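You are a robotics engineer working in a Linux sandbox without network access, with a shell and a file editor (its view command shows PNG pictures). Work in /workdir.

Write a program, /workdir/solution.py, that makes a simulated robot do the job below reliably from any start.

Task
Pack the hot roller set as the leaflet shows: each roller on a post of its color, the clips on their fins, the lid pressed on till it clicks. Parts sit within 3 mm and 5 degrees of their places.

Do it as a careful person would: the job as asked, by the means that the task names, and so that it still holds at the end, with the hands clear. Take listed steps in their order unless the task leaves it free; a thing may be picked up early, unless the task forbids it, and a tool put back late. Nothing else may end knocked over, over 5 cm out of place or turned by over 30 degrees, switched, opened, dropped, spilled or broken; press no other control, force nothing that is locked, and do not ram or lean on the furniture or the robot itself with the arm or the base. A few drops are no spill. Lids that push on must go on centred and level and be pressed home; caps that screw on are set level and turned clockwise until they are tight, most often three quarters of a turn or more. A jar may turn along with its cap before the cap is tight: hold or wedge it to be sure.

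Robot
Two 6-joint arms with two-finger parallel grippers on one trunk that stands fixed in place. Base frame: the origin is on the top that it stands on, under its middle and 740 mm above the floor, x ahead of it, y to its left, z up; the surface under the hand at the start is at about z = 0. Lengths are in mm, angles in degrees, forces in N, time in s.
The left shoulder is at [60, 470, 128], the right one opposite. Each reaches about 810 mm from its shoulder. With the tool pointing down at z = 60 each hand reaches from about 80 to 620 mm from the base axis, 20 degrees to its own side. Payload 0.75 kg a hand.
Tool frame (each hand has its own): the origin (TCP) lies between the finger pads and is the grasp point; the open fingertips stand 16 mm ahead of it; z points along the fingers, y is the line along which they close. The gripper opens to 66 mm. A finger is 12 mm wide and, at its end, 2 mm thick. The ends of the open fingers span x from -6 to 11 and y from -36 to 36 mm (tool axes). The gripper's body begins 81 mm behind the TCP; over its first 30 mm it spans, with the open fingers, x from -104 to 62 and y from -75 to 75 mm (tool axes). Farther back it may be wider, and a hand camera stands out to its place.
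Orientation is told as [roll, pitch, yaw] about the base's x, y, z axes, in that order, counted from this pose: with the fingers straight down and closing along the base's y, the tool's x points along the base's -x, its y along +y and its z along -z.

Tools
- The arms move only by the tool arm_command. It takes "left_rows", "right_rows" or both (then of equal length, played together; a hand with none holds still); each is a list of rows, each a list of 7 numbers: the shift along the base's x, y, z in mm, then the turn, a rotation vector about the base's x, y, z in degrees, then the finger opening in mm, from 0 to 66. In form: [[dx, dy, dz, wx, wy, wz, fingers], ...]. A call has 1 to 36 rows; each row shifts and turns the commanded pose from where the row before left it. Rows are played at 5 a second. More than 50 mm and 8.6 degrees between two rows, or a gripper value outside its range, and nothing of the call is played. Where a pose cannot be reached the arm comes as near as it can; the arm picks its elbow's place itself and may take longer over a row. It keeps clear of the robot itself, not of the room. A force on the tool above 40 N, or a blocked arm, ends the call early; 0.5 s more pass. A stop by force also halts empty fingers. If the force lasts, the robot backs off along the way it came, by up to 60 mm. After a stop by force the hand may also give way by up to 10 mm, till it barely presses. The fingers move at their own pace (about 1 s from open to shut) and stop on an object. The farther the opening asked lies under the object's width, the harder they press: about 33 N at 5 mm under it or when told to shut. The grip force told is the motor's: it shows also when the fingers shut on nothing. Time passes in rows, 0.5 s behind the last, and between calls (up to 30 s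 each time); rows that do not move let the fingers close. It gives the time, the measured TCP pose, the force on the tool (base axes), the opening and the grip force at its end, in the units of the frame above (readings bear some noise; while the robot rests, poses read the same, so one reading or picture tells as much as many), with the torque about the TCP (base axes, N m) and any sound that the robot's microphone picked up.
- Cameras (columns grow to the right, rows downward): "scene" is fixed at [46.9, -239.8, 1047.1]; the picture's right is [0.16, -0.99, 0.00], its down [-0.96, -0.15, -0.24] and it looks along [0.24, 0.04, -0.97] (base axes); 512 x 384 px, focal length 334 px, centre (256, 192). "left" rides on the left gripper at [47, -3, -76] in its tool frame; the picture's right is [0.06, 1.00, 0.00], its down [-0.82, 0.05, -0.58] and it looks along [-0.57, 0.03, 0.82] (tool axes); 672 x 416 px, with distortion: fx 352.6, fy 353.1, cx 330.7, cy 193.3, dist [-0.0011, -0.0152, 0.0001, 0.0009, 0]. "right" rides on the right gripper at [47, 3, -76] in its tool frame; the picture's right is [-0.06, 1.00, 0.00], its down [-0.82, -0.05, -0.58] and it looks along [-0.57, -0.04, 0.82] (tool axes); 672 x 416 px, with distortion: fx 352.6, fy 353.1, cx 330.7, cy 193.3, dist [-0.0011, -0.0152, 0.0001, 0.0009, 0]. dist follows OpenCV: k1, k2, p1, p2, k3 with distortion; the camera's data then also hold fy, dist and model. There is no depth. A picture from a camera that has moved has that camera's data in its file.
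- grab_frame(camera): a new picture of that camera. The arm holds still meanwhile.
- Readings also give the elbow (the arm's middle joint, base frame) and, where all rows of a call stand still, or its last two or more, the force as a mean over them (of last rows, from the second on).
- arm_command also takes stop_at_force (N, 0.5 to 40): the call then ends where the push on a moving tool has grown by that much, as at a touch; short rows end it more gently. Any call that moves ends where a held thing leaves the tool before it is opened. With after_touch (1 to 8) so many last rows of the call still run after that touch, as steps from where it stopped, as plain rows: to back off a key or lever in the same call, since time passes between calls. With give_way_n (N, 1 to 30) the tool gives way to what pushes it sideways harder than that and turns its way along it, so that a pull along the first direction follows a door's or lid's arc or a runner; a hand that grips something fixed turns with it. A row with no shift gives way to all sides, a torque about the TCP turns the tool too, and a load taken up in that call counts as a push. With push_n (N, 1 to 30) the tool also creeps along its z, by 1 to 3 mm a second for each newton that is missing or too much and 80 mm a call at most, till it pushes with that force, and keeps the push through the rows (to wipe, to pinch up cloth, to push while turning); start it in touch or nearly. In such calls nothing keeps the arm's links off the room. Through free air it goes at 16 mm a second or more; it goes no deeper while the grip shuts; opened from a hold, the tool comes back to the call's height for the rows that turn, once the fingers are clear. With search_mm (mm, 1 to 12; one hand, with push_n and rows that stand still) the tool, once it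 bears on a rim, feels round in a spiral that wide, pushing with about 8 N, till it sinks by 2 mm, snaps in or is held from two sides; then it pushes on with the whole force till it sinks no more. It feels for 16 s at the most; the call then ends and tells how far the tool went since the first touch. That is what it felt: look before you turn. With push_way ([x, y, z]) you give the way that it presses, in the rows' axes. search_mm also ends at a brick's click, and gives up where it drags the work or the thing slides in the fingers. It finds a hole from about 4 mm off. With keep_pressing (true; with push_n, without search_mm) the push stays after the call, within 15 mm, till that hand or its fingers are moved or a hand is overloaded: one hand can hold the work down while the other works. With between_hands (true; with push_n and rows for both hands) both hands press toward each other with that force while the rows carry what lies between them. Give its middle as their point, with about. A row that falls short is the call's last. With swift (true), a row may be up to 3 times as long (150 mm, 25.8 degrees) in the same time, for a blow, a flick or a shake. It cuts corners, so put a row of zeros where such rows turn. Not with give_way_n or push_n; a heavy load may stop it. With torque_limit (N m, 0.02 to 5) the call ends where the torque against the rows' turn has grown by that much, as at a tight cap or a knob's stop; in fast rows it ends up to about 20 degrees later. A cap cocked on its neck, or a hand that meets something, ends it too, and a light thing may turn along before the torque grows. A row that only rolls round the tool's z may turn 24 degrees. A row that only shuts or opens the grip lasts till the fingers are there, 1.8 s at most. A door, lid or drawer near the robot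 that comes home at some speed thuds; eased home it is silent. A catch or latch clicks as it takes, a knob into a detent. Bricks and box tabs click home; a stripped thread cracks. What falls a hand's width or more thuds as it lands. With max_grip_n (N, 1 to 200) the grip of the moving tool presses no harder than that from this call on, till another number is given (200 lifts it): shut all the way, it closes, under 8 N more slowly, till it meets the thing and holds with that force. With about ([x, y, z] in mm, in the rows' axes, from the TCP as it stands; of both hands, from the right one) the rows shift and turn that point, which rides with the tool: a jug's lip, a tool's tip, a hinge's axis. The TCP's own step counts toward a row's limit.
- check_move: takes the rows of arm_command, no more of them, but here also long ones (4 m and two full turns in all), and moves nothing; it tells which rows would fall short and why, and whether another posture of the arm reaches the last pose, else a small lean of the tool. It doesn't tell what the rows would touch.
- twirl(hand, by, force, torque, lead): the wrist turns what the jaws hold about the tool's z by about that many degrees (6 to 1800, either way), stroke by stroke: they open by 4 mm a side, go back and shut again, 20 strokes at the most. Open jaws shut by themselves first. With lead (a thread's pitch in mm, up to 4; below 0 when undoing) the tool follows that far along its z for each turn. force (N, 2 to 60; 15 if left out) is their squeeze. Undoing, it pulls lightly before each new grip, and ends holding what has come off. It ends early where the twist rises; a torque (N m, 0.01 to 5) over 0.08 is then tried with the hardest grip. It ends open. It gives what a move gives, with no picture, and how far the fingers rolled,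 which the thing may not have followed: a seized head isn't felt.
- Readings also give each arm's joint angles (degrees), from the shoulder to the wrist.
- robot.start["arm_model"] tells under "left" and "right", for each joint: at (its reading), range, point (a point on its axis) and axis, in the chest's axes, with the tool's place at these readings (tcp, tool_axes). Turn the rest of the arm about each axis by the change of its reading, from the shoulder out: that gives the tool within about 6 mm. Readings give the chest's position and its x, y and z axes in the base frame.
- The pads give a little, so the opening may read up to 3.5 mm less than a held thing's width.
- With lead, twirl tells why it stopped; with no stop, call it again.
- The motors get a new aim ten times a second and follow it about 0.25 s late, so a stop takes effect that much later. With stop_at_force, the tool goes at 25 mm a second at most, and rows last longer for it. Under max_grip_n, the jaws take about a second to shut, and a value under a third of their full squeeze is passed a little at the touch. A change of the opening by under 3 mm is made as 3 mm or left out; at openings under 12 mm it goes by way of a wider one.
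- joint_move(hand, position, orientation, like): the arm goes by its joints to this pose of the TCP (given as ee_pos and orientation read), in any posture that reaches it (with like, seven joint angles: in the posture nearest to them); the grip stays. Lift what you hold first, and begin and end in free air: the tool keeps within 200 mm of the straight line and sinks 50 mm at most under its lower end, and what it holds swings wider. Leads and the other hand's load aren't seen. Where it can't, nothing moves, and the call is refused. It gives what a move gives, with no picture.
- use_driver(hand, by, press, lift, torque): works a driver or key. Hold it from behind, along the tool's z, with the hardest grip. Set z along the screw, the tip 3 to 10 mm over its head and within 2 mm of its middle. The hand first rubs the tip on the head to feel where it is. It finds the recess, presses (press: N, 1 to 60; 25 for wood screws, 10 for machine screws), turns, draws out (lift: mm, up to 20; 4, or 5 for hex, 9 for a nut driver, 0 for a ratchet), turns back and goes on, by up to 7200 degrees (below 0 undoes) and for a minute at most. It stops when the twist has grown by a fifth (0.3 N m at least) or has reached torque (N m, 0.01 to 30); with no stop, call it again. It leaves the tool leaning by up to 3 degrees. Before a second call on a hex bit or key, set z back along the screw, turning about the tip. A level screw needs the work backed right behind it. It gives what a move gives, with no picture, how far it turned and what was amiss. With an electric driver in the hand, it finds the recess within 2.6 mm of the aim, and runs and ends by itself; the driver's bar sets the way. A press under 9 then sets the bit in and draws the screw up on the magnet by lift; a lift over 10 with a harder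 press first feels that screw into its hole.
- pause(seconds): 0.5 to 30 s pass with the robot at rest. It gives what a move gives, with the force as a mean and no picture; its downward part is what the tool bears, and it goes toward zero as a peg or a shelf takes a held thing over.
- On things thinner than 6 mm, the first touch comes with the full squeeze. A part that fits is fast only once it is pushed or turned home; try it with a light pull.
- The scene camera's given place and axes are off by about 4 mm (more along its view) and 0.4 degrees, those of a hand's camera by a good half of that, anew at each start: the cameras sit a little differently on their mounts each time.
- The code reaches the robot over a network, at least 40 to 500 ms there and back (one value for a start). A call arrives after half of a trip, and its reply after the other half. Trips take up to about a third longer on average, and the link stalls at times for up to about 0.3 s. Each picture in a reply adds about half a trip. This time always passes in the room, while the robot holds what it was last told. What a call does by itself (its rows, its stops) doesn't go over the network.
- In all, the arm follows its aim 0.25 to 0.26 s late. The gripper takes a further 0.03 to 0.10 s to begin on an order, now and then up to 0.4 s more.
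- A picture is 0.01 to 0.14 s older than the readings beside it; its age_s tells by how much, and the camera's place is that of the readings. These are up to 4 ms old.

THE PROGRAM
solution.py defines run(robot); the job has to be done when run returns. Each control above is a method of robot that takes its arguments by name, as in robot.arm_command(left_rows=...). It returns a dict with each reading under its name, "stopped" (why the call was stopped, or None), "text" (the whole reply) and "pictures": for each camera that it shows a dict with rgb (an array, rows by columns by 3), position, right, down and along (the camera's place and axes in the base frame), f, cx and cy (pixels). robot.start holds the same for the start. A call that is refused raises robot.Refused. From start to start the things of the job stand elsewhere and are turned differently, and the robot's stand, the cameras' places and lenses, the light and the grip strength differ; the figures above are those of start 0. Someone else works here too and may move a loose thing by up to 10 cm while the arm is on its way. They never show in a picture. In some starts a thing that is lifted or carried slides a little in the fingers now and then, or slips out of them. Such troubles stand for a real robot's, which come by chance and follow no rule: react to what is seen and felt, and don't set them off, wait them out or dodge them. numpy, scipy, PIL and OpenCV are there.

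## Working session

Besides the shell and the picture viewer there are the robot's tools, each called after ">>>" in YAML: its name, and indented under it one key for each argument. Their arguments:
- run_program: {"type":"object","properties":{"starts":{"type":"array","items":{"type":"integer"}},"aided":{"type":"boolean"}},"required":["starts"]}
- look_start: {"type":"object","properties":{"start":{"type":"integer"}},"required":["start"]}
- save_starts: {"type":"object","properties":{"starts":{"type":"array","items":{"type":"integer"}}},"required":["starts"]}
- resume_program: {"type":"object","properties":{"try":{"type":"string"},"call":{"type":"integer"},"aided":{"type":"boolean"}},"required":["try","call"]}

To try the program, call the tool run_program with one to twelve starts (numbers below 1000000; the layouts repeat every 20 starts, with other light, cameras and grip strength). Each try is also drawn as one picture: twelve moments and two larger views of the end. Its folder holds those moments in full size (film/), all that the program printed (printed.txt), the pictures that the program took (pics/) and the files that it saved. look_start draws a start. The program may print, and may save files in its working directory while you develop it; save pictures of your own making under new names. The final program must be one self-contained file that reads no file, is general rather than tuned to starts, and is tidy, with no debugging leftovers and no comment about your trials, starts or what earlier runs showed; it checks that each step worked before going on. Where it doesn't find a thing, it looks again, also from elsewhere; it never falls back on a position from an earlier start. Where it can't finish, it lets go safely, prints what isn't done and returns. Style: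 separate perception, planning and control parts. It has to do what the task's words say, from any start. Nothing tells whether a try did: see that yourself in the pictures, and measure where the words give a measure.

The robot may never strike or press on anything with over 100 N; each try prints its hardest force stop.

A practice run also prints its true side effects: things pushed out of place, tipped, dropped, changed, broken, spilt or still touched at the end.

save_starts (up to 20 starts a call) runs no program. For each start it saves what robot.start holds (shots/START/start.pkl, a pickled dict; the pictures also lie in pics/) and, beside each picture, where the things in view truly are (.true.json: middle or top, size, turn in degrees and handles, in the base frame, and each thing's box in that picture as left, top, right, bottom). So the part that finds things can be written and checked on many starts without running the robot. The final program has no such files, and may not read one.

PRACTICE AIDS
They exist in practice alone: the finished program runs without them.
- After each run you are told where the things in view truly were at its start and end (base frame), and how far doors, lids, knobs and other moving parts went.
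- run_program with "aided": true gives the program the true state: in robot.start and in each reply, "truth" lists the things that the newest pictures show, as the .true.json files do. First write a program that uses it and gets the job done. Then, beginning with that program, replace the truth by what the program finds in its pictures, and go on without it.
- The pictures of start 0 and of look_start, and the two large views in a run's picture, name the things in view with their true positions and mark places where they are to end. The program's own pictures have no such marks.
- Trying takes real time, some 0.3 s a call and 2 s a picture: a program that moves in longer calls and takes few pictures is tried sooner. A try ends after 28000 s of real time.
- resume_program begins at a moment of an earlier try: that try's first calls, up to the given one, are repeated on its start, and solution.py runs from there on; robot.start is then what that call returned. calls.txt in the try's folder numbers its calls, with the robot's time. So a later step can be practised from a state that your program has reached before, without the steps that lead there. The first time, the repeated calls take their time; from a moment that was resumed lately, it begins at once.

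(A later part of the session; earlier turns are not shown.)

View /tmp/a.png

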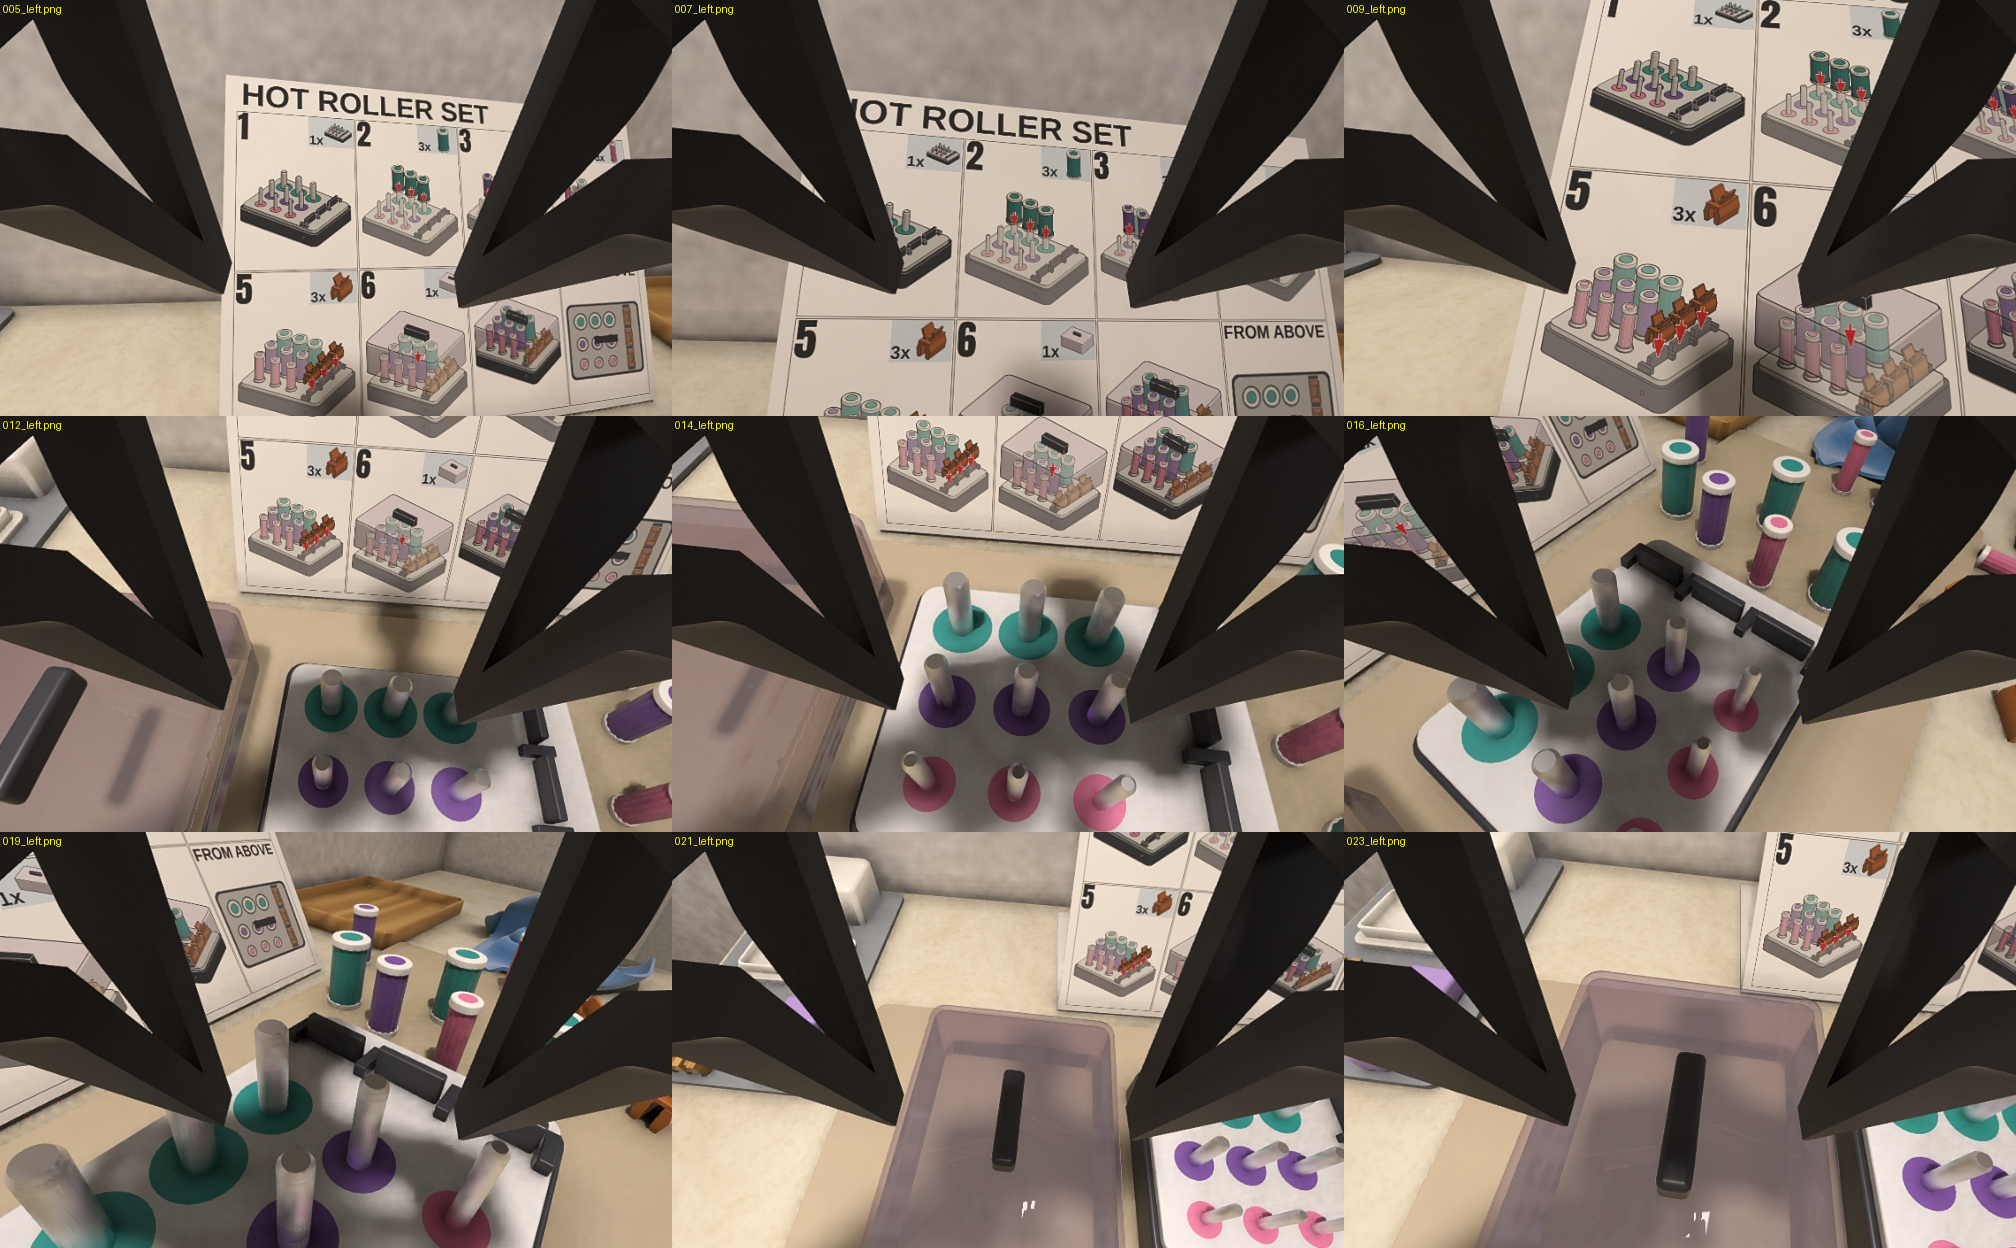

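View /tmp/b.png

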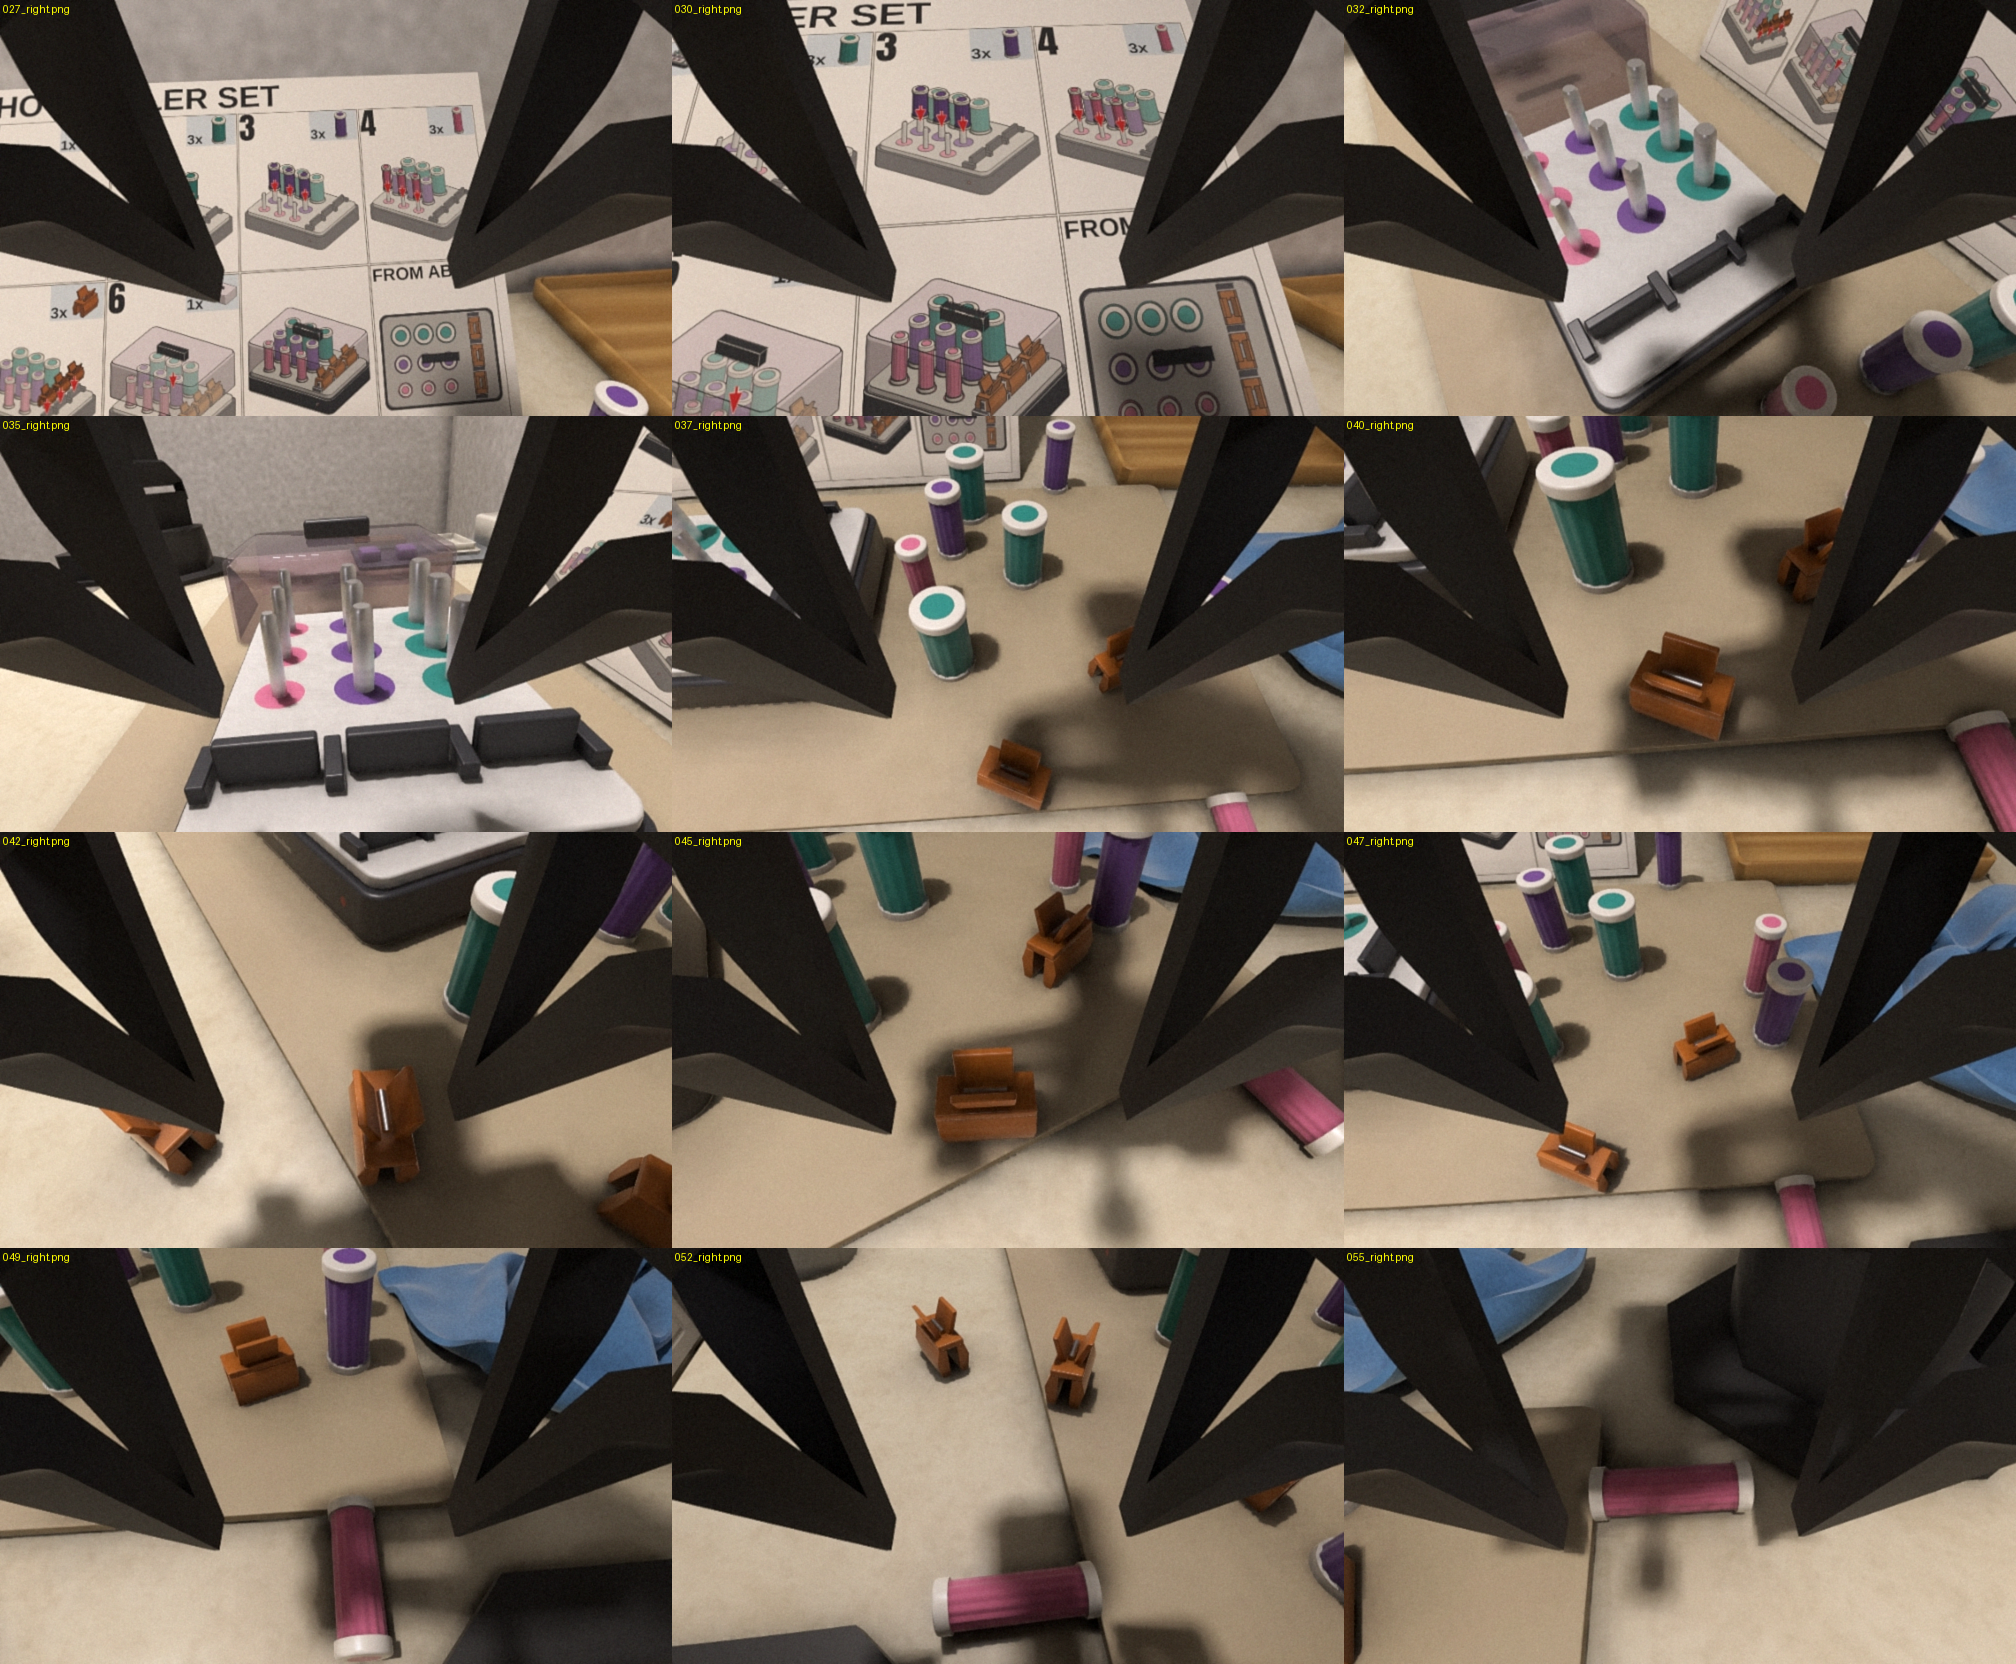

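```bash
cd /workdir; python3 -c "
from PIL import Image
P='runs/004_start0/pics/'
def c(f,box,s):
    i=Image.open(P+f).convert('RGB').rotate(180).crop(box); return i.resize((i.width*s,i.height*s),Image.BICUBIC)
W=Image.new('RGB',(1800,1000))
W.paste(c('040_right.png',(270,200,410,340),3),(0,0))
W.paste(c('042_right.png',(320,220,450,360),3),(430,0))
W.paste(c('045_right.png',(320,40,450,180),3),(830,0))
W.paste(c('052_right.png',(220,30,440,170),3),(1200,0))
W.paste(c('035_right.png',(170,270,630,410),3),(0,430))
W.paste(c('055_right.png',(230,190,430,290),2),(1390,430))
W.paste(c('009_left.png',(280,260,400,380),3),(1400,640))
W.save('/tmp/a.png')"
```

```text
(no output)
```

View /tmp/a.png

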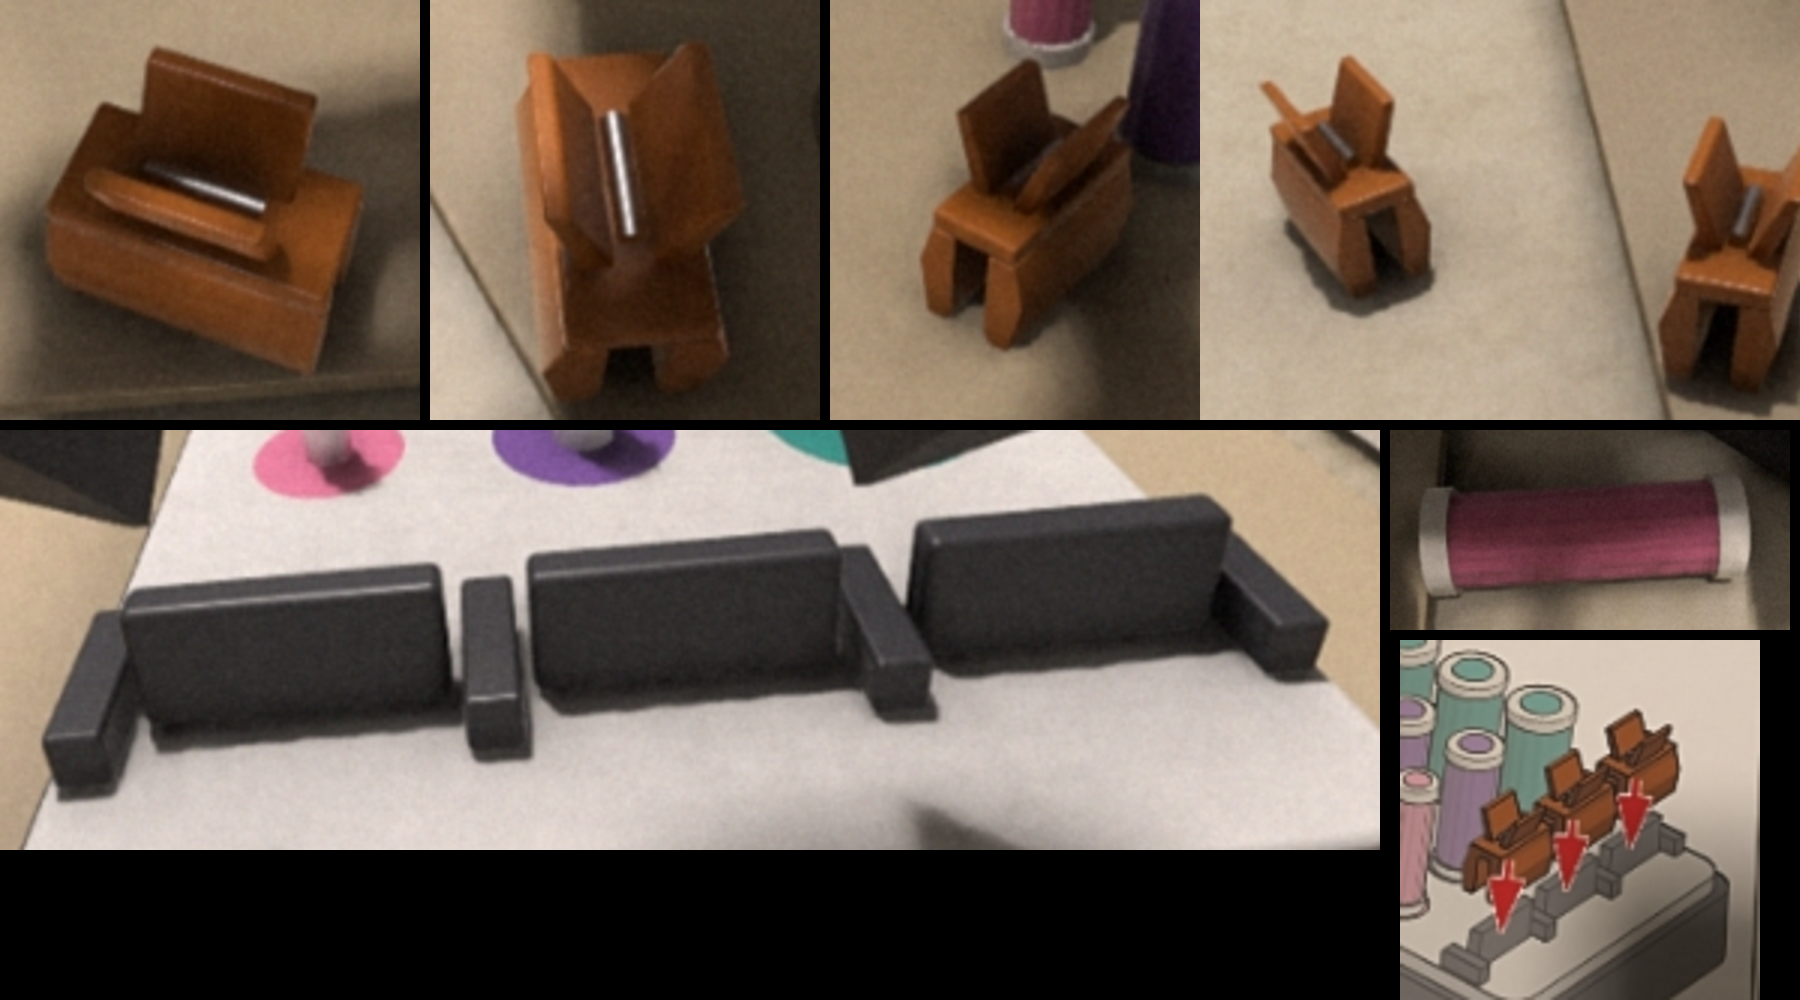

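```bash
mkdir -p /workdir/src; cd /workdir; cat > src/kin0.py <<'E'
import numpy as np, pickle
from scipy.spatial.transform import Rotation as Rot
DOWN=np.diag([-1.,1,-1])
def rot(v): return Rot.from_rotvec(np.asarray(v,float),degrees=True).as_matrix()
def rotvec(R): return Rot.from_matrix(R).as_rotvec(degrees=True)
def rx(a): return rot([a,0,0])
def ry(a): return rot([0,a,0])
def rz(a): return rot([0,0,a])
def rpy(o): return Rot.from_euler('xyz',o,degrees=True).as_matrix()@DOWN
def pose(R,p):
    T=np.eye(4);T[:3,:3]=R;T[:3,3]=p;return T
def wrap(a): return (np.asarray(a)+180)%360-180
L1,L2,L3=305.9,300.0,199.8
class Kin:
    """q: azimuth, upper arm pitch from vertical, elbow bend, forearm roll, wrist pitch, wrist roll"""
    def __init__(s,hand):
        s.sh=np.array([60,470. if hand=='left' else -470.,128])
    def fk(s,q):
        R=rz(q[0])@ry(q[1]); p=s.sh+R@[0,0,L1]
        R=R@ry(q[2]); p=p+R@[0,0,L2]
        R=R@rz(q[3])@ry(q[4])@rz(q[5]); p=p+R@[0,0,L3]
        return pose(R,p)
    def ik(s,T):
        w=T[:3,3]-L3*T[:3,2]-s.sh
        d=np.linalg.norm(w)
        if d>L1+L2-0.5: return None
        q0=np.degrees(np.arctan2(w[1],w[0]))
        q2=np.degrees(np.arccos((d*d-L1*L1-L2*L2)/(2*L1*L2)))
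        q1=np.degrees(np.arctan2(np.hypot(w[0],w[1]),w[2])-np.arctan2(L2*np.sin(np.radians(q2)),L1+L2*np.cos(np.radians(q2))))
        M=(rz(q0)@ry(q1+q2)).T@T[:3,:3]
        e=Rot.from_matrix(M).as_euler('ZYZ',degrees=True)
        return np.array([q0,q1,q2,*e])
def reading(r,h): return pose(rpy(r[h+'_orientation']),r[h+'_ee_pos'])
E
python3 - <<'E'
import sys; sys.path.insert(0,'/workdir/src')
from kin0 import *
log=pickle.load(open('/workdir/runs/004_start0/log.pkl','rb'))
np.set_printoptions(precision=2,suppress=True,linewidth=200)
for h,r,g in log[::2]:
    k=Kin(h);q=k.ik(reading(r,h)); j=np.array(r[h+'_joint angles'])[[0,1,3,4,5,6]]
    sg=np.array([-1,1,1,-1,1,-1]) if h=='left' else np.array([1,1,1,1,1,1])
    print(h,q,j,q-sg*j)
E
```

```text
left [-35.07  -0.81  86.9   -0.57  94.36 -35.01] [ 35.1 -12.   98.1   0.6  94.4  34.9] [  0.03  11.19 -11.2    0.03  -0.04  -0.11]
left [-55.11  45.35  36.53  27.93  69.73 -47.28] [ 55.1  34.2  47.6 -27.9  69.9  47.2] [ -0.01  11.15 -11.07   0.03  -0.17  -0.08]
left [-56.35  50.39  23.81  -0.06 105.35 -55.97] [ 56.3  39.1  35.1   0.1 105.4  55.9] [ -0.05  11.29 -11.29   0.04  -0.05  -0.07]
left [-60.59  50.5   33.41  -1.31  96.26  -0.94] [60.6 39.3 44.6  1.4 96.3  0.9] [  0.01  11.2  -11.19   0.09  -0.04  -0.04]
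left [-49.13  14.    71.14  -0.23  95.05 -48.75] [49.1  2.8 82.4  0.3 95.  48.7] [ -0.03  11.2  -11.26   0.07   0.05  -0.05]
right [ 51.05  26.61  66.11 -28.92  67.13  57.34] [ 51.   15.4  77.3 -28.8  67.1  57.2] [  0.05  11.21 -11.19  -0.12   0.03   0.14]
right [51.28 26.87 71.05  0.14 83.21 -8.34] [51.3 15.7 82.2  0.1 83.3 -8.4] [ -0.02  11.17 -11.15   0.04  -0.09   0.06]
right [ 56.05  -2.09 106.9   -0.49  75.71  56.07] [ 56.  -13.3 118.1  -0.5  75.7  56.1] [  0.05  11.21 -11.2    0.01   0.01  -0.03]
right [ 58.22   1.98 119.88   0.5   58.    -6.95] [ 58.2  -9.2 131.1   0.5  58.   -7. ] [  0.02  11.18 -11.22  -0.    -0.     0.05]
right [ 51.06 -12.88 118.53  -0.26  75.3   51.13] [ 51.  -24.1 129.8  -0.2  75.3  51. ] [  0.06  11.22 -11.27  -0.06   0.     0.13]
right [ 44.79 -22.26 138.26   0.63  63.97 -42.48] [ 44.8 -33.4 149.5   0.6  64.  -42.5] [ -0.01  11.14 -11.24   0.03  -0.03   0.02]
```

```bash
cd /workdir; cat > src/exp1.py <<'E'
def run(robot):
    st=robot.start
    log=[('start',st)]
    K={h:Kin(h) for h in('left','right')}
    cmd={h:reading(st,h) for h in K}
    y0=[t for t in st['truth'] if t['name']=='hot roller case'][0]['centre'][1]
    def go(h,T,w=66,pic=False,tag='',still=2):
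        q=K[h].ik(T)
        if q is None or q[2]<12 or q[4]>122: 
            return None
        d=T[:3,3]-cmd[h][:3,3]; rv=rotvec(T[:3,:3]@cmd[h][:3,:3].T)
        n=int(max(1,np.ceil(np.linalg.norm(d)/30),np.ceil(np.linalg.norm(rv)/7)))
        rows=[list(d/n)+list(rv/n)+[w]]*n+[[0]*6+[w]]*still
        r=robot.arm_command(**{h+'_rows':rows})
        cmd[h]=T
        g=robot.grab_frame(camera=h) if pic else None
        r.pop('truth',None)
        log.append((tag,h,T,r,g))
        return r
    rng=np.random.default_rng(int(st['pictures']['scene']['position'][0])%100)
    def look(h,dist,az,el,spin,off):
        # camera looks at the case from azimuth az, el degrees off vertical
        R=rz(az)@ry(-(el-35))@DOWN@rz(spin)
        along=R@np.array([-.57,0,.82])
        c=np.array([358+off[0],y0+20+off[1],45])-dist*along
        return pose(R,c-R@np.array([47,0,-76.]))
    go('right',pose(DOWN,[300,-350,280]))
    for h,sg in(('left',-1),('right',1)):
        n=0
        for k in range(400):
            T=look(h,rng.uniform(200,330),sg*rng.uniform(-10,110),rng.uniform(25,70),rng.uniform(-10,10),rng.uniform(-30,30,2))
            if T[2,3]<150 or T[0,3]>440: continue
            if go(h,T,pic=True,tag='cal') is not None: n+=1
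            if n>=14: break
        T=pose(rz(sg*50)@ry(-10)@DOWN,[330,-sg*100+(0 if h=='right' else 0),200]) 
        go(h,T,tag='base')
        q0=K[h].ik(T)
        if y0==-30:
          for j in range(6):
            for d in [.3,.6,.9,1.2,1.5,2,1.5,1,.5,0,-.5,-1,-1.5,-2,-1,0]:
                q=q0.copy();q[j]+=d*(1 if j<3 else 1.5)
                go(h,K[h].fk(q),tag='hy%d'%j,still=1)
        go(h,pose(DOWN,[300,-sg*350,280]))
    pickle.dump(log,open('log.pkl','wb'))
E
cat src/kin0.py src/exp1.py > solution.py
```

```text
(no output)
```

>>> run_program:
  starts: [3,5]
  aided: true

```text
start 3: the program ran to its end; ended at 295 s after 253 calls; force stops 0; side effects: none; picture: runs/005_start3/film.png
truly, at the start (base frame, mm): large hot roller middle [322.0, -327.0, 41.0], turned -137.0 degrees; large hot roller middle [396.0, -368.0, 42.0], turned 16.0 degrees; large hot roller middle [411.0, -309.0, 41.0], turned 58.0 degrees; medium hot roller middle [444.0, -237.0, 41.0], turned 0.0 degrees; medium hot roller middle [453.0, -364.0, 42.0], turned 117.0 degrees; medium hot roller middle [513.0, -321.0, 41.0], turned 126.0 degrees; small hot roller middle [497.0, -152.0, 41.0], turned 174.0 degrees; small hot roller middle [309.0, -234.0, 41.0], turned -20.0 degrees; small hot roller middle [331.0, -195.0, 41.0], turned -90.0 degrees; roller clip middle [208.0, -201.0, 28.0], turned 17.0 degrees; roller clip middle [254.0, -223.0, 28.0], turned -7.0 degrees; roller clip middle [384.0, -243.0, 28.0], turned -134.0 degrees; roller case lid middle [363.0, 268.0, 59.0], turned 23.0 degrees; hot roller case middle [358.0, -30.0, 52.0], turned -90.0 degrees; roller board middle [358.0, -30.0, 5.0], turned -90.0 degrees; hot roller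 leaflet middle [645.0, -31.0, 133.0], turned -89.0 degrees
truly, at the end (base frame, mm): large hot roller middle [322.0, -327.0, 41.0], turned -137.0 degrees; large hot roller middle [396.0, -368.0, 42.0], turned 16.0 degrees; large hot roller middle [411.0, -309.0, 41.0], turned 58.0 degrees; medium hot roller middle [444.0, -237.0, 41.0], turned 0.0 degrees; medium hot roller middle [453.0, -364.0, 42.0], turned 117.0 degrees; medium hot roller middle [513.0, -321.0, 41.0], turned 126.0 degrees; small hot roller middle [497.0, -152.0, 41.0], turned 174.0 degrees; small hot roller middle [309.0, -234.0, 41.0], turned -20.0 degrees; small hot roller middle [331.0, -195.0, 41.0], turned -90.0 degrees; roller clip middle [208.0, -201.0, 28.0], turned 17.0 degrees; roller clip middle [254.0, -223.0, 28.0], turned -7.0 degrees; roller clip middle [384.0, -243.0, 28.0], turned -134.0 degrees; roller case lid middle [363.0, 268.0, 59.0], turned 23.0 degrees; lavender guest soap middle [417.0, 430.0, 19.0], turned -86.0 degrees; blue guest towel middle [348.0, -552.0, 22.0], its own corners [[424.0, -650.0, 3.0], [329.0, -587.0, 3.0], [217.0, -589.0, 35.0], [401.0, -404.0, 13.0]], 30% lying open; lavender guest soap middle [483.0, 430.0, 19.0], turned -93.0 degrees

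start 5: the program ran to its end; ended at 88 s after 61 calls; force stops 0; side effects: none; picture: runs/005_start5/film.png
truly, at the start (base frame, mm): large hot roller middle [464.0, -113.0, 41.0], turned -42.0 degrees; large hot roller middle [373.0, -252.0, 42.0], turned -91.0 degrees; large hot roller middle [393.0, -164.0, 42.0], turned -94.0 degrees; medium hot roller middle [496.0, -252.0, 42.0], turned 64.0 degrees; medium hot roller middle [424.0, -243.0, 42.0], turned 179.0 degrees; medium hot roller middle [405.0, -331.0, 42.0], turned 86.0 degrees; small hot roller middle [361.0, -325.0, 42.0], turned 44.0 degrees; small hot roller middle [470.0, -198.0, 42.0], turned 168.0 degrees; small hot roller middle [314.0, -206.0, 42.0], turned 139.0 degrees; roller clip middle [112.0, -164.0, 19.0], turned 66.0 degrees; roller clip middle [231.0, -195.0, 29.0], turned 37.0 degrees; roller clip middle [290.0, -319.0, 29.0], turned -107.0 degrees; roller case lid middle [352.0, 303.0, 59.0], turned -128.0 degrees; hot roller case middle [358.0, 20.0, 53.0], turned -90.0 degrees; roller board middle [358.0, 20.0, 5.0], turned -90.0 degrees; blue guest towel middle [348.0, -502.0, 22.0], its own corners [[424.0, -600.0, 3.0], [329.0, -537.0, 3.0], [217.0, -539.0, 35.0], [402.0, -355.0, 13.0]], 30% lying open
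truly, at the end (base frame, mm): large hot roller middle [464.0, -113.0, 41.0], turned -42.0 degrees; large hot roller middle [373.0, -252.0, 42.0], turned -91.0 degrees; large hot roller middle [393.0, -164.0, 42.0], turned -94.0 degrees; medium hot roller middle [496.0, -252.0, 42.0], turned 64.0 degrees; medium hot roller middle [424.0, -243.0, 42.0], turned 179.0 degrees; medium hot roller middle [405.0, -331.0, 42.0], turned 86.0 degrees; small hot roller middle [361.0, -325.0, 42.0], turned 44.0 degrees; small hot roller middle [470.0, -198.0, 42.0], turned 168.0 degrees; small hot roller middle [314.0, -206.0, 42.0], turned 139.0 degrees; roller clip middle [112.0, -164.0, 19.0], turned 66.0 degrees; roller clip middle [231.0, -195.0, 29.0], turned 37.0 degrees; roller clip middle [290.0, -319.0, 29.0], turned -107.0 degrees; roller case lid middle [352.0, 303.0, 59.0], turned -128.0 degrees; blue guest towel middle [348.0, -502.0, 22.0], its own corners [[424.0, -600.0, 3.0], [329.0, -537.0, 3.0], [217.0, -539.0, 35.0], [402.0, -355.0, 13.0]], 30% lying open; lavender guest soap middle [417.0, 480.0, 19.0], turned -86.0 degrees; lavender guest soap middle [483.0, 480.0, 19.0], turned -93.0 degrees
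```

```bash
ls /workdir/runs
```

```text
002_start1
003_start0
004_start0
005_start3
005_start5
```

```bash
cd /workdir; ls -l --time-style=full-iso runs/005_start3 runs/005_start5 runs/004_start0 | cut -c24-; ls -l --time-style=full-iso runs/005_start3/pics | sed -n '2p;12p;40p' | cut -c24-; python3 - <<'E'
import sys; sys.path.insert(0,'/workdir/src')
from kin0 import *
log=pickle.load(open('/workdir/runs/005_start3/log.pkl','rb'))
np.set_printoptions(precision=2,suppress=True,linewidth=220)
for h in('left','right'):
  k=Kin(h)
  b=[l for l in log[1:] if l[0]=='base' and l[1]==h][0]; q0=k.ik(b[2]); print(h,q0,k.ik(reading(b[3],h))-q0)
  for j in range(6):
    L=[l for l in log[1:] if l[0]=='hy%d'%j and l[1]==h]
    if j in(0,3): print(' cmd',np.array([k.ik(l[2])[j]-q0[j] for l in L]))
    print(' j',j,np.array([k.ik(reading(l[3],h))[j]-q0[j] for l in L]))
for l in log[1:]:
  if l[0]=='cal':
    k=Kin(l[1]); print(l[1][0],k.ik(l[2]).round(),k.ik(reading(l[3],l[1]))-k.ik(l[2]),l[3][l[1]+'_mean force'])
E
```

```text
t      951 1970-01-01 00:00:00.000000000 +0000 calls.txt
t     4096 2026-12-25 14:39:14.728872992 +0000 film
t  1428747 1970-01-01 00:00:00.000000000 +0000 film.png
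t 18504907 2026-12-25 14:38:56.932872341 +0000 log.pkl
t     4096 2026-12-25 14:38:56.897970382 +0000 pics
t     3911 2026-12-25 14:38:55.668872295 +0000 printed.txt
t     1856 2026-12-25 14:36:36.936811164 +0000 solution.py



t     5848 1970-01-01 00:00:00.000000000 +0000 calls.txt
t     4096 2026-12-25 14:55:05.300907734 +0000 film
t  1478610 1970-01-01 00:00:00.000000000 +0000 film.png
t 26280585 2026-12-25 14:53:27.112904146 +0000 log.pkl
t     4096 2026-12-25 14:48:31.975070925 +0000 pics
t        0 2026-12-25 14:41:52.648478667 +0000 printed.txt
t     3482 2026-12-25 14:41:52.388820592 +0000 solution.py



t     1300 1970-01-01 00:00:00.000000000 +0000 calls.txt
t     4096 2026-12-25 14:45:31.112886748 +0000 film
t  1632216 1970-01-01 00:00:00.000000000 +0000 film.png
t 25910954 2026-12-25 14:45:09.984885976 +0000 log.pkl
t     4096 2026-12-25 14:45:00.348804339 +0000 pics
t        0 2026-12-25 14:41:53.574628771 +0000 printed.txt
t     3482 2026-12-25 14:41:53.292780928 +0000 solution.py
t    272 1970-01-01 00:00:00.000000000 +0000 000_left.json
t    275 1970-01-01 00:00:00.000000000 +0000 009_left.json
t    274 1970-01-01 00:00:00.000000000 +0000 158_right.json
left [-54.2   23.84  68.27   0.74  77.92  -4.29] [ 0.55  1.54 -0.62 -0.97  1.03  0.92]
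 cmd [ 0.3  0.6  0.9  1.2  1.5  2.   1.5  1.   0.5 -0.  -0.5 -1.  -1.5 -2.  -1.  -0. ]
 j 0 [ 0.57  1.02  1.11  1.48  1.81  2.48  2.15  1.77  1.25  0.64  0.32 -0.29 -0.76 -1.35 -0.53  0.44]
 j 1 [ 0.86  0.94  0.92  0.86  0.87  1.13  1.17  1.21  1.13  1.09  0.92  0.48  0.14 -0.38 -0.34 -0.35]
 j 2 [-0.26 -0.04  0.62  0.6   1.31  1.67  1.21  0.86  0.44  0.15 -0.63 -0.92 -1.61 -2.14 -1.81 -0.72]
 cmd [ 0.45  0.9   1.35  1.8   2.25  3.    2.25  1.5   0.75  0.   -0.75 -1.5  -2.25 -3.   -1.5   0.  ]
 j 3 [-1.04 -0.55  0.13  0.23  1.01  1.5   1.21  0.41 -0.48 -1.17 -2.06 -2.37 -3.16 -3.85 -2.87 -1.26]
 j 4 [ 0.84  1.36  2.02  2.22  3.17  3.55  3.66  2.91  1.85  1.32  0.22 -0.16 -1.2  -1.85 -0.86  0.94]
 j 5 [ 1.46  1.96  1.97  2.47  3.02  3.98  3.49  2.41  2.14  0.92  0.12 -0.46 -1.31 -2.39 -1.12  0.42]
right [54.2  23.84 68.27 -0.74 77.92  4.29] [-0.24  2.05 -0.4   0.53  0.32 -0.63]
 cmd [ 0.3  0.6  0.9  1.2  1.5  2.   1.5  1.   0.5  0.  -0.5 -1.  -1.5 -2.  -1.   0. ]
 j 0 [-0.09  0.16  0.2   0.71  1.11  1.58  1.2   0.85  0.43  0.   -0.58 -1.01 -1.49 -1.95 -1.48 -0.61]
 j 1 [ 1.39  1.36  1.36  1.36  1.31  1.85  1.85  1.87  1.86  1.87  1.07  0.64  0.36 -0.03 -0.06 -0.06]
 j 2 [ 0.17  0.15  0.31  0.65  1.01  1.42  1.4   1.35  0.96  0.21 -0.1  -0.88 -1.83 -2.3  -1.66 -0.7 ]
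 cmd [ 0.45  0.9   1.35  1.8   2.25  3.    2.25  1.5   0.75 -0.   -0.75 -1.5  -2.25 -3.   -1.5  -0.  ]
 j 3 [ 0.84  1.54  1.84  2.01  2.71  3.5   2.83  2.24  1.56  0.88  0.21 -0.88 -1.45 -2.03 -0.93  0.67]
 j 4 [ 0.29  0.64  0.9   1.96  2.03  3.19  2.61  2.    0.94  0.38 -0.11 -1.28 -1.89 -2.5  -1.35 -0.16]
 j 5 [-0.73  0.11  0.6   0.89  1.17  2.13  1.94  1.2   0.5  -0.22 -0.93 -1.91 -2.77 -3.39 -2.42 -0.95]
l [-43.  31.  68. -12.  74.  66.] [ 0.37  1.78 -1.83 -0.98  2.97  0.06] [2.8, -2.69, 0.83]
l [-43.  30.  68. -12.  75.  57.] [ 0.82  2.11 -1.55 -1.05  2.48  0.64] [2.81, -2.64, -0.14]
l [-81.  28.  69.  16.  79. -75.] [-0.15 -1.64  1.86  0.35 -0.56 -0.11] [-0.63, 4.09, -0.95]
l [-59.  33.  62.   1.  79. -10.] [ 0.47 -0.9   0.79 -0.8   0.21  0.66] [-2.79, 3.7, -1.41]
l [-64.  38.  47.  -3. 101. -34.] [ 0.47 -1.4   1.74 -0.2  -0.93  0.33] [-2.3, 4.2, -1.79]
l [-62.  36.  44.  -0. 102. -14.] [ 0.23  0.63  0.34 -1.02  0.41  0.25] [-1.38, 2.25, -2.15]
l [-66.  40.  46.   3.  91. -47.] [ 0.4  -1.29  0.43 -0.39 -0.16  0.56] [0.41, -1.09, 1.91]
l [-55.  24.  66.  -0.  90.   3.] [ 0.46  1.67 -1.1  -1.    0.93  0.65] [2.64, -3.56, 0.88]
l [-62.  36.  43.  -2. 108. -19.] [ 0.32 -0.75 -0.07 -0.67  0.66  0.08] [-1.84, 3.53, -1.87]
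l [-62.  25.  69.   0.  84. -15.] [ 0.16  1.1  -0.16 -1.02  0.48  0.6 ] [2.17, -4.14, 0.79]
l [-88.  26.  77.  24.  75. -84.] [-0.23 -1.35  1.26  0.17 -0.5   0.11] [-0.02, 3.63, -0.69]
l [-74.  30.  70.  13.  72. -55.] [-0.31 -1.15  0.81 -0.11  0.4   0.21] [-1.05, 3.81, -1.11]
l [-47.  26.  70.  -3.  78.  36.] [ 0.65 -0.23 -0.92 -1.31  2.11  0.81] [-3.12, 2.94, -1.49]
l [-42.  42.  48.  -6.  88.  72.] [ 0.36  0.17 -1.01 -0.9   2.61  0.27] [-3.98, 3.46, -1.62]
r [79. 32. 56. -9. 90. 80.] [ 0.21 -0.39  0.75 -0.43  0.01 -0.13] [-0.69, -3.81, -2.0]
r [71. 41. 42. -5. 94. 64.] [ 0.31 -0.87  1.87 -0.8  -1.1   0.08] [-1.55, -4.89, -2.01]
r [ 48.  22.  64.   2.  92. -33.] [-0.33  2.02 -0.55  0.68 -0.11 -0.33] [2.89, 3.09, 1.37]
r [ 46.  41.  41.  -0.  98. -58.] [-0.18  0.59 -0.72  1.03  1.16 -0.09] [-3.46, -2.87, -1.34]
r [60. 14. 88. -3. 68. 15.] [-0.79  1.4  -0.56  0.61  0.34 -1.3 ] [1.98, 2.81, 0.65]
r [65. 36. 56. -1. 88. 61.] [-0.07 -0.82  1.29 -0.6  -0.72 -0.06] [-1.61, -3.71, -1.66]
r [ 87.  32.  68. -21.  78.  84.] [ 0.16  1.56 -0.64 -0.35  0.42 -0.14] [0.19, 3.97, 0.48]
r [ 68.  45.  30.   4. 107.  67.] [ 0.39 -0.12 -0.26 -0.7   0.31  0.25] [-1.74, -4.91, -2.02]
r [62.  9. 87. -2. 73. 10.] [-0.02  1.15 -0.62  0.44  0.47 -0.27] [1.26, 2.98, 1.24]
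r [54. 10. 83.  2. 76. -8.] [-0.56 -0.51  0.56  0.9   0.12 -1.09] [-1.84, -2.63, -1.65]
r [58. 33. 60.  0. 88. -7.] [-0.53 -0.34  0.21  0.94 -0.01 -0.61] [-1.88, -2.96, -1.31]
r [ 48.  32.  53.  -1.  95. -63.] [-0.12  1.04 -1.69  1.02  1.68 -0.15] [-2.96, -3.58, -2.26]
r [ 56.  38.  40.  -0. 109.   0.] [-0.54  0.38 -0.68  0.5   0.48 -0.63] [-2.6, -4.3, -2.53]
r [58. 27. 72. -1. 75.  4.] [-0.52  1.98 -1.08  0.76  0.75 -0.81] [2.5, 3.51, 0.29]
```

```bash
cd /workdir; cat > src/vis0.py <<'E'
import cv2, numpy as np
from kin0 import *
class View:
    def __init__(s,pic):
        s.rgb=pic['rgb']; s.T=pose(np.column_stack([pic['right'],pic['down'],pic['along']]),pic['position'])
        U,_,Vt=np.linalg.svd(s.T[:3,:3]); s.T[:3,:3]=U@Vt
        s.K=np.array([[pic['f'],0,pic['cx']],[0,pic.get('fy',pic['f']),pic['cy']],[0,0,1.]])
        s.dist=np.array(pic.get('dist',np.zeros(5)),float)
    def proj(s,P,T=None):
        T=s.T if T is None else T
        c=(np.asarray(P,float)-T[:3,3])@T[:3,:3]
        x=c[...,0]/c[...,2];y=c[...,1]/c[...,2];r2=x*x+y*y
        k1,k2,p1,p2,k3=s.dist
        g=1+r2*(k1+r2*(k2+r2*k3))
        xd=x*g+2*p1*x*y+p2*(r2+2*x*x); yd=y*g+p1*(r2+2*y*y)+2*p2*x*y
        return np.stack([s.K[0,0]*xd+s.K[0,2],s.K[1,1]*yd+s.K[1,2]],-1)
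    def rays(s,uv,T=None):
        T=s.T if T is None else T
        n=cv2.undistortPoints(np.asarray(uv,float).reshape(-1,1,2),s.K,s.dist).reshape(-1,2)
        d=np.column_stack([n,np.ones(len(n))])@T[:3,:3].T
        return d/np.linalg.norm(d,axis=1,keepdims=True)
    def at_z(s,uv,z,T=None):
        T=s.T if T is None else T
        d=s.rays(uv,T); return T[:3,3]+d*((z-T[2,3])/d[:,2])[:,None]
E
python3 - <<'E'
import sys; sys.path.insert(0,'/workdir/src')
from vis0 import *
ims=[]
for run,y0 in(('005_start3',-30),('005_start5',20)):
  log=pickle.load(open(f'/workdir/runs/{run}/log.pkl','rb'))
  L=[l for l in log[1:] if l[0]=='cal']
  for l in L[::5]:
    v=View(l[4]['pictures'][l[1]]); im=v.rgb.copy()
    for z in(36,):
      P=np.array([[358+a*82.5,y0+b*107.5,z] for a,b in((1,1),(1,-1),(-1,-1),(-1,1))])
      cv2.polylines(im,[v.proj(P).astype(np.int32)],True,(255,255,0),1)
    for i in(-1,0,1):
      for j in(-1,0,1):
        cv2.circle(im,tuple(v.proj([358+45*i,y0+28+42*j,36]).astype(int)),3,(255,0,0),-1)
    ims.append(im[::-1,::-1])
cv2.imwrite('/tmp/a.png',np.vstack([np.hstack(ims[i:i+3]) for i in range(0,12,3)])[...,::-1])
E
```

```text
(no output)
```

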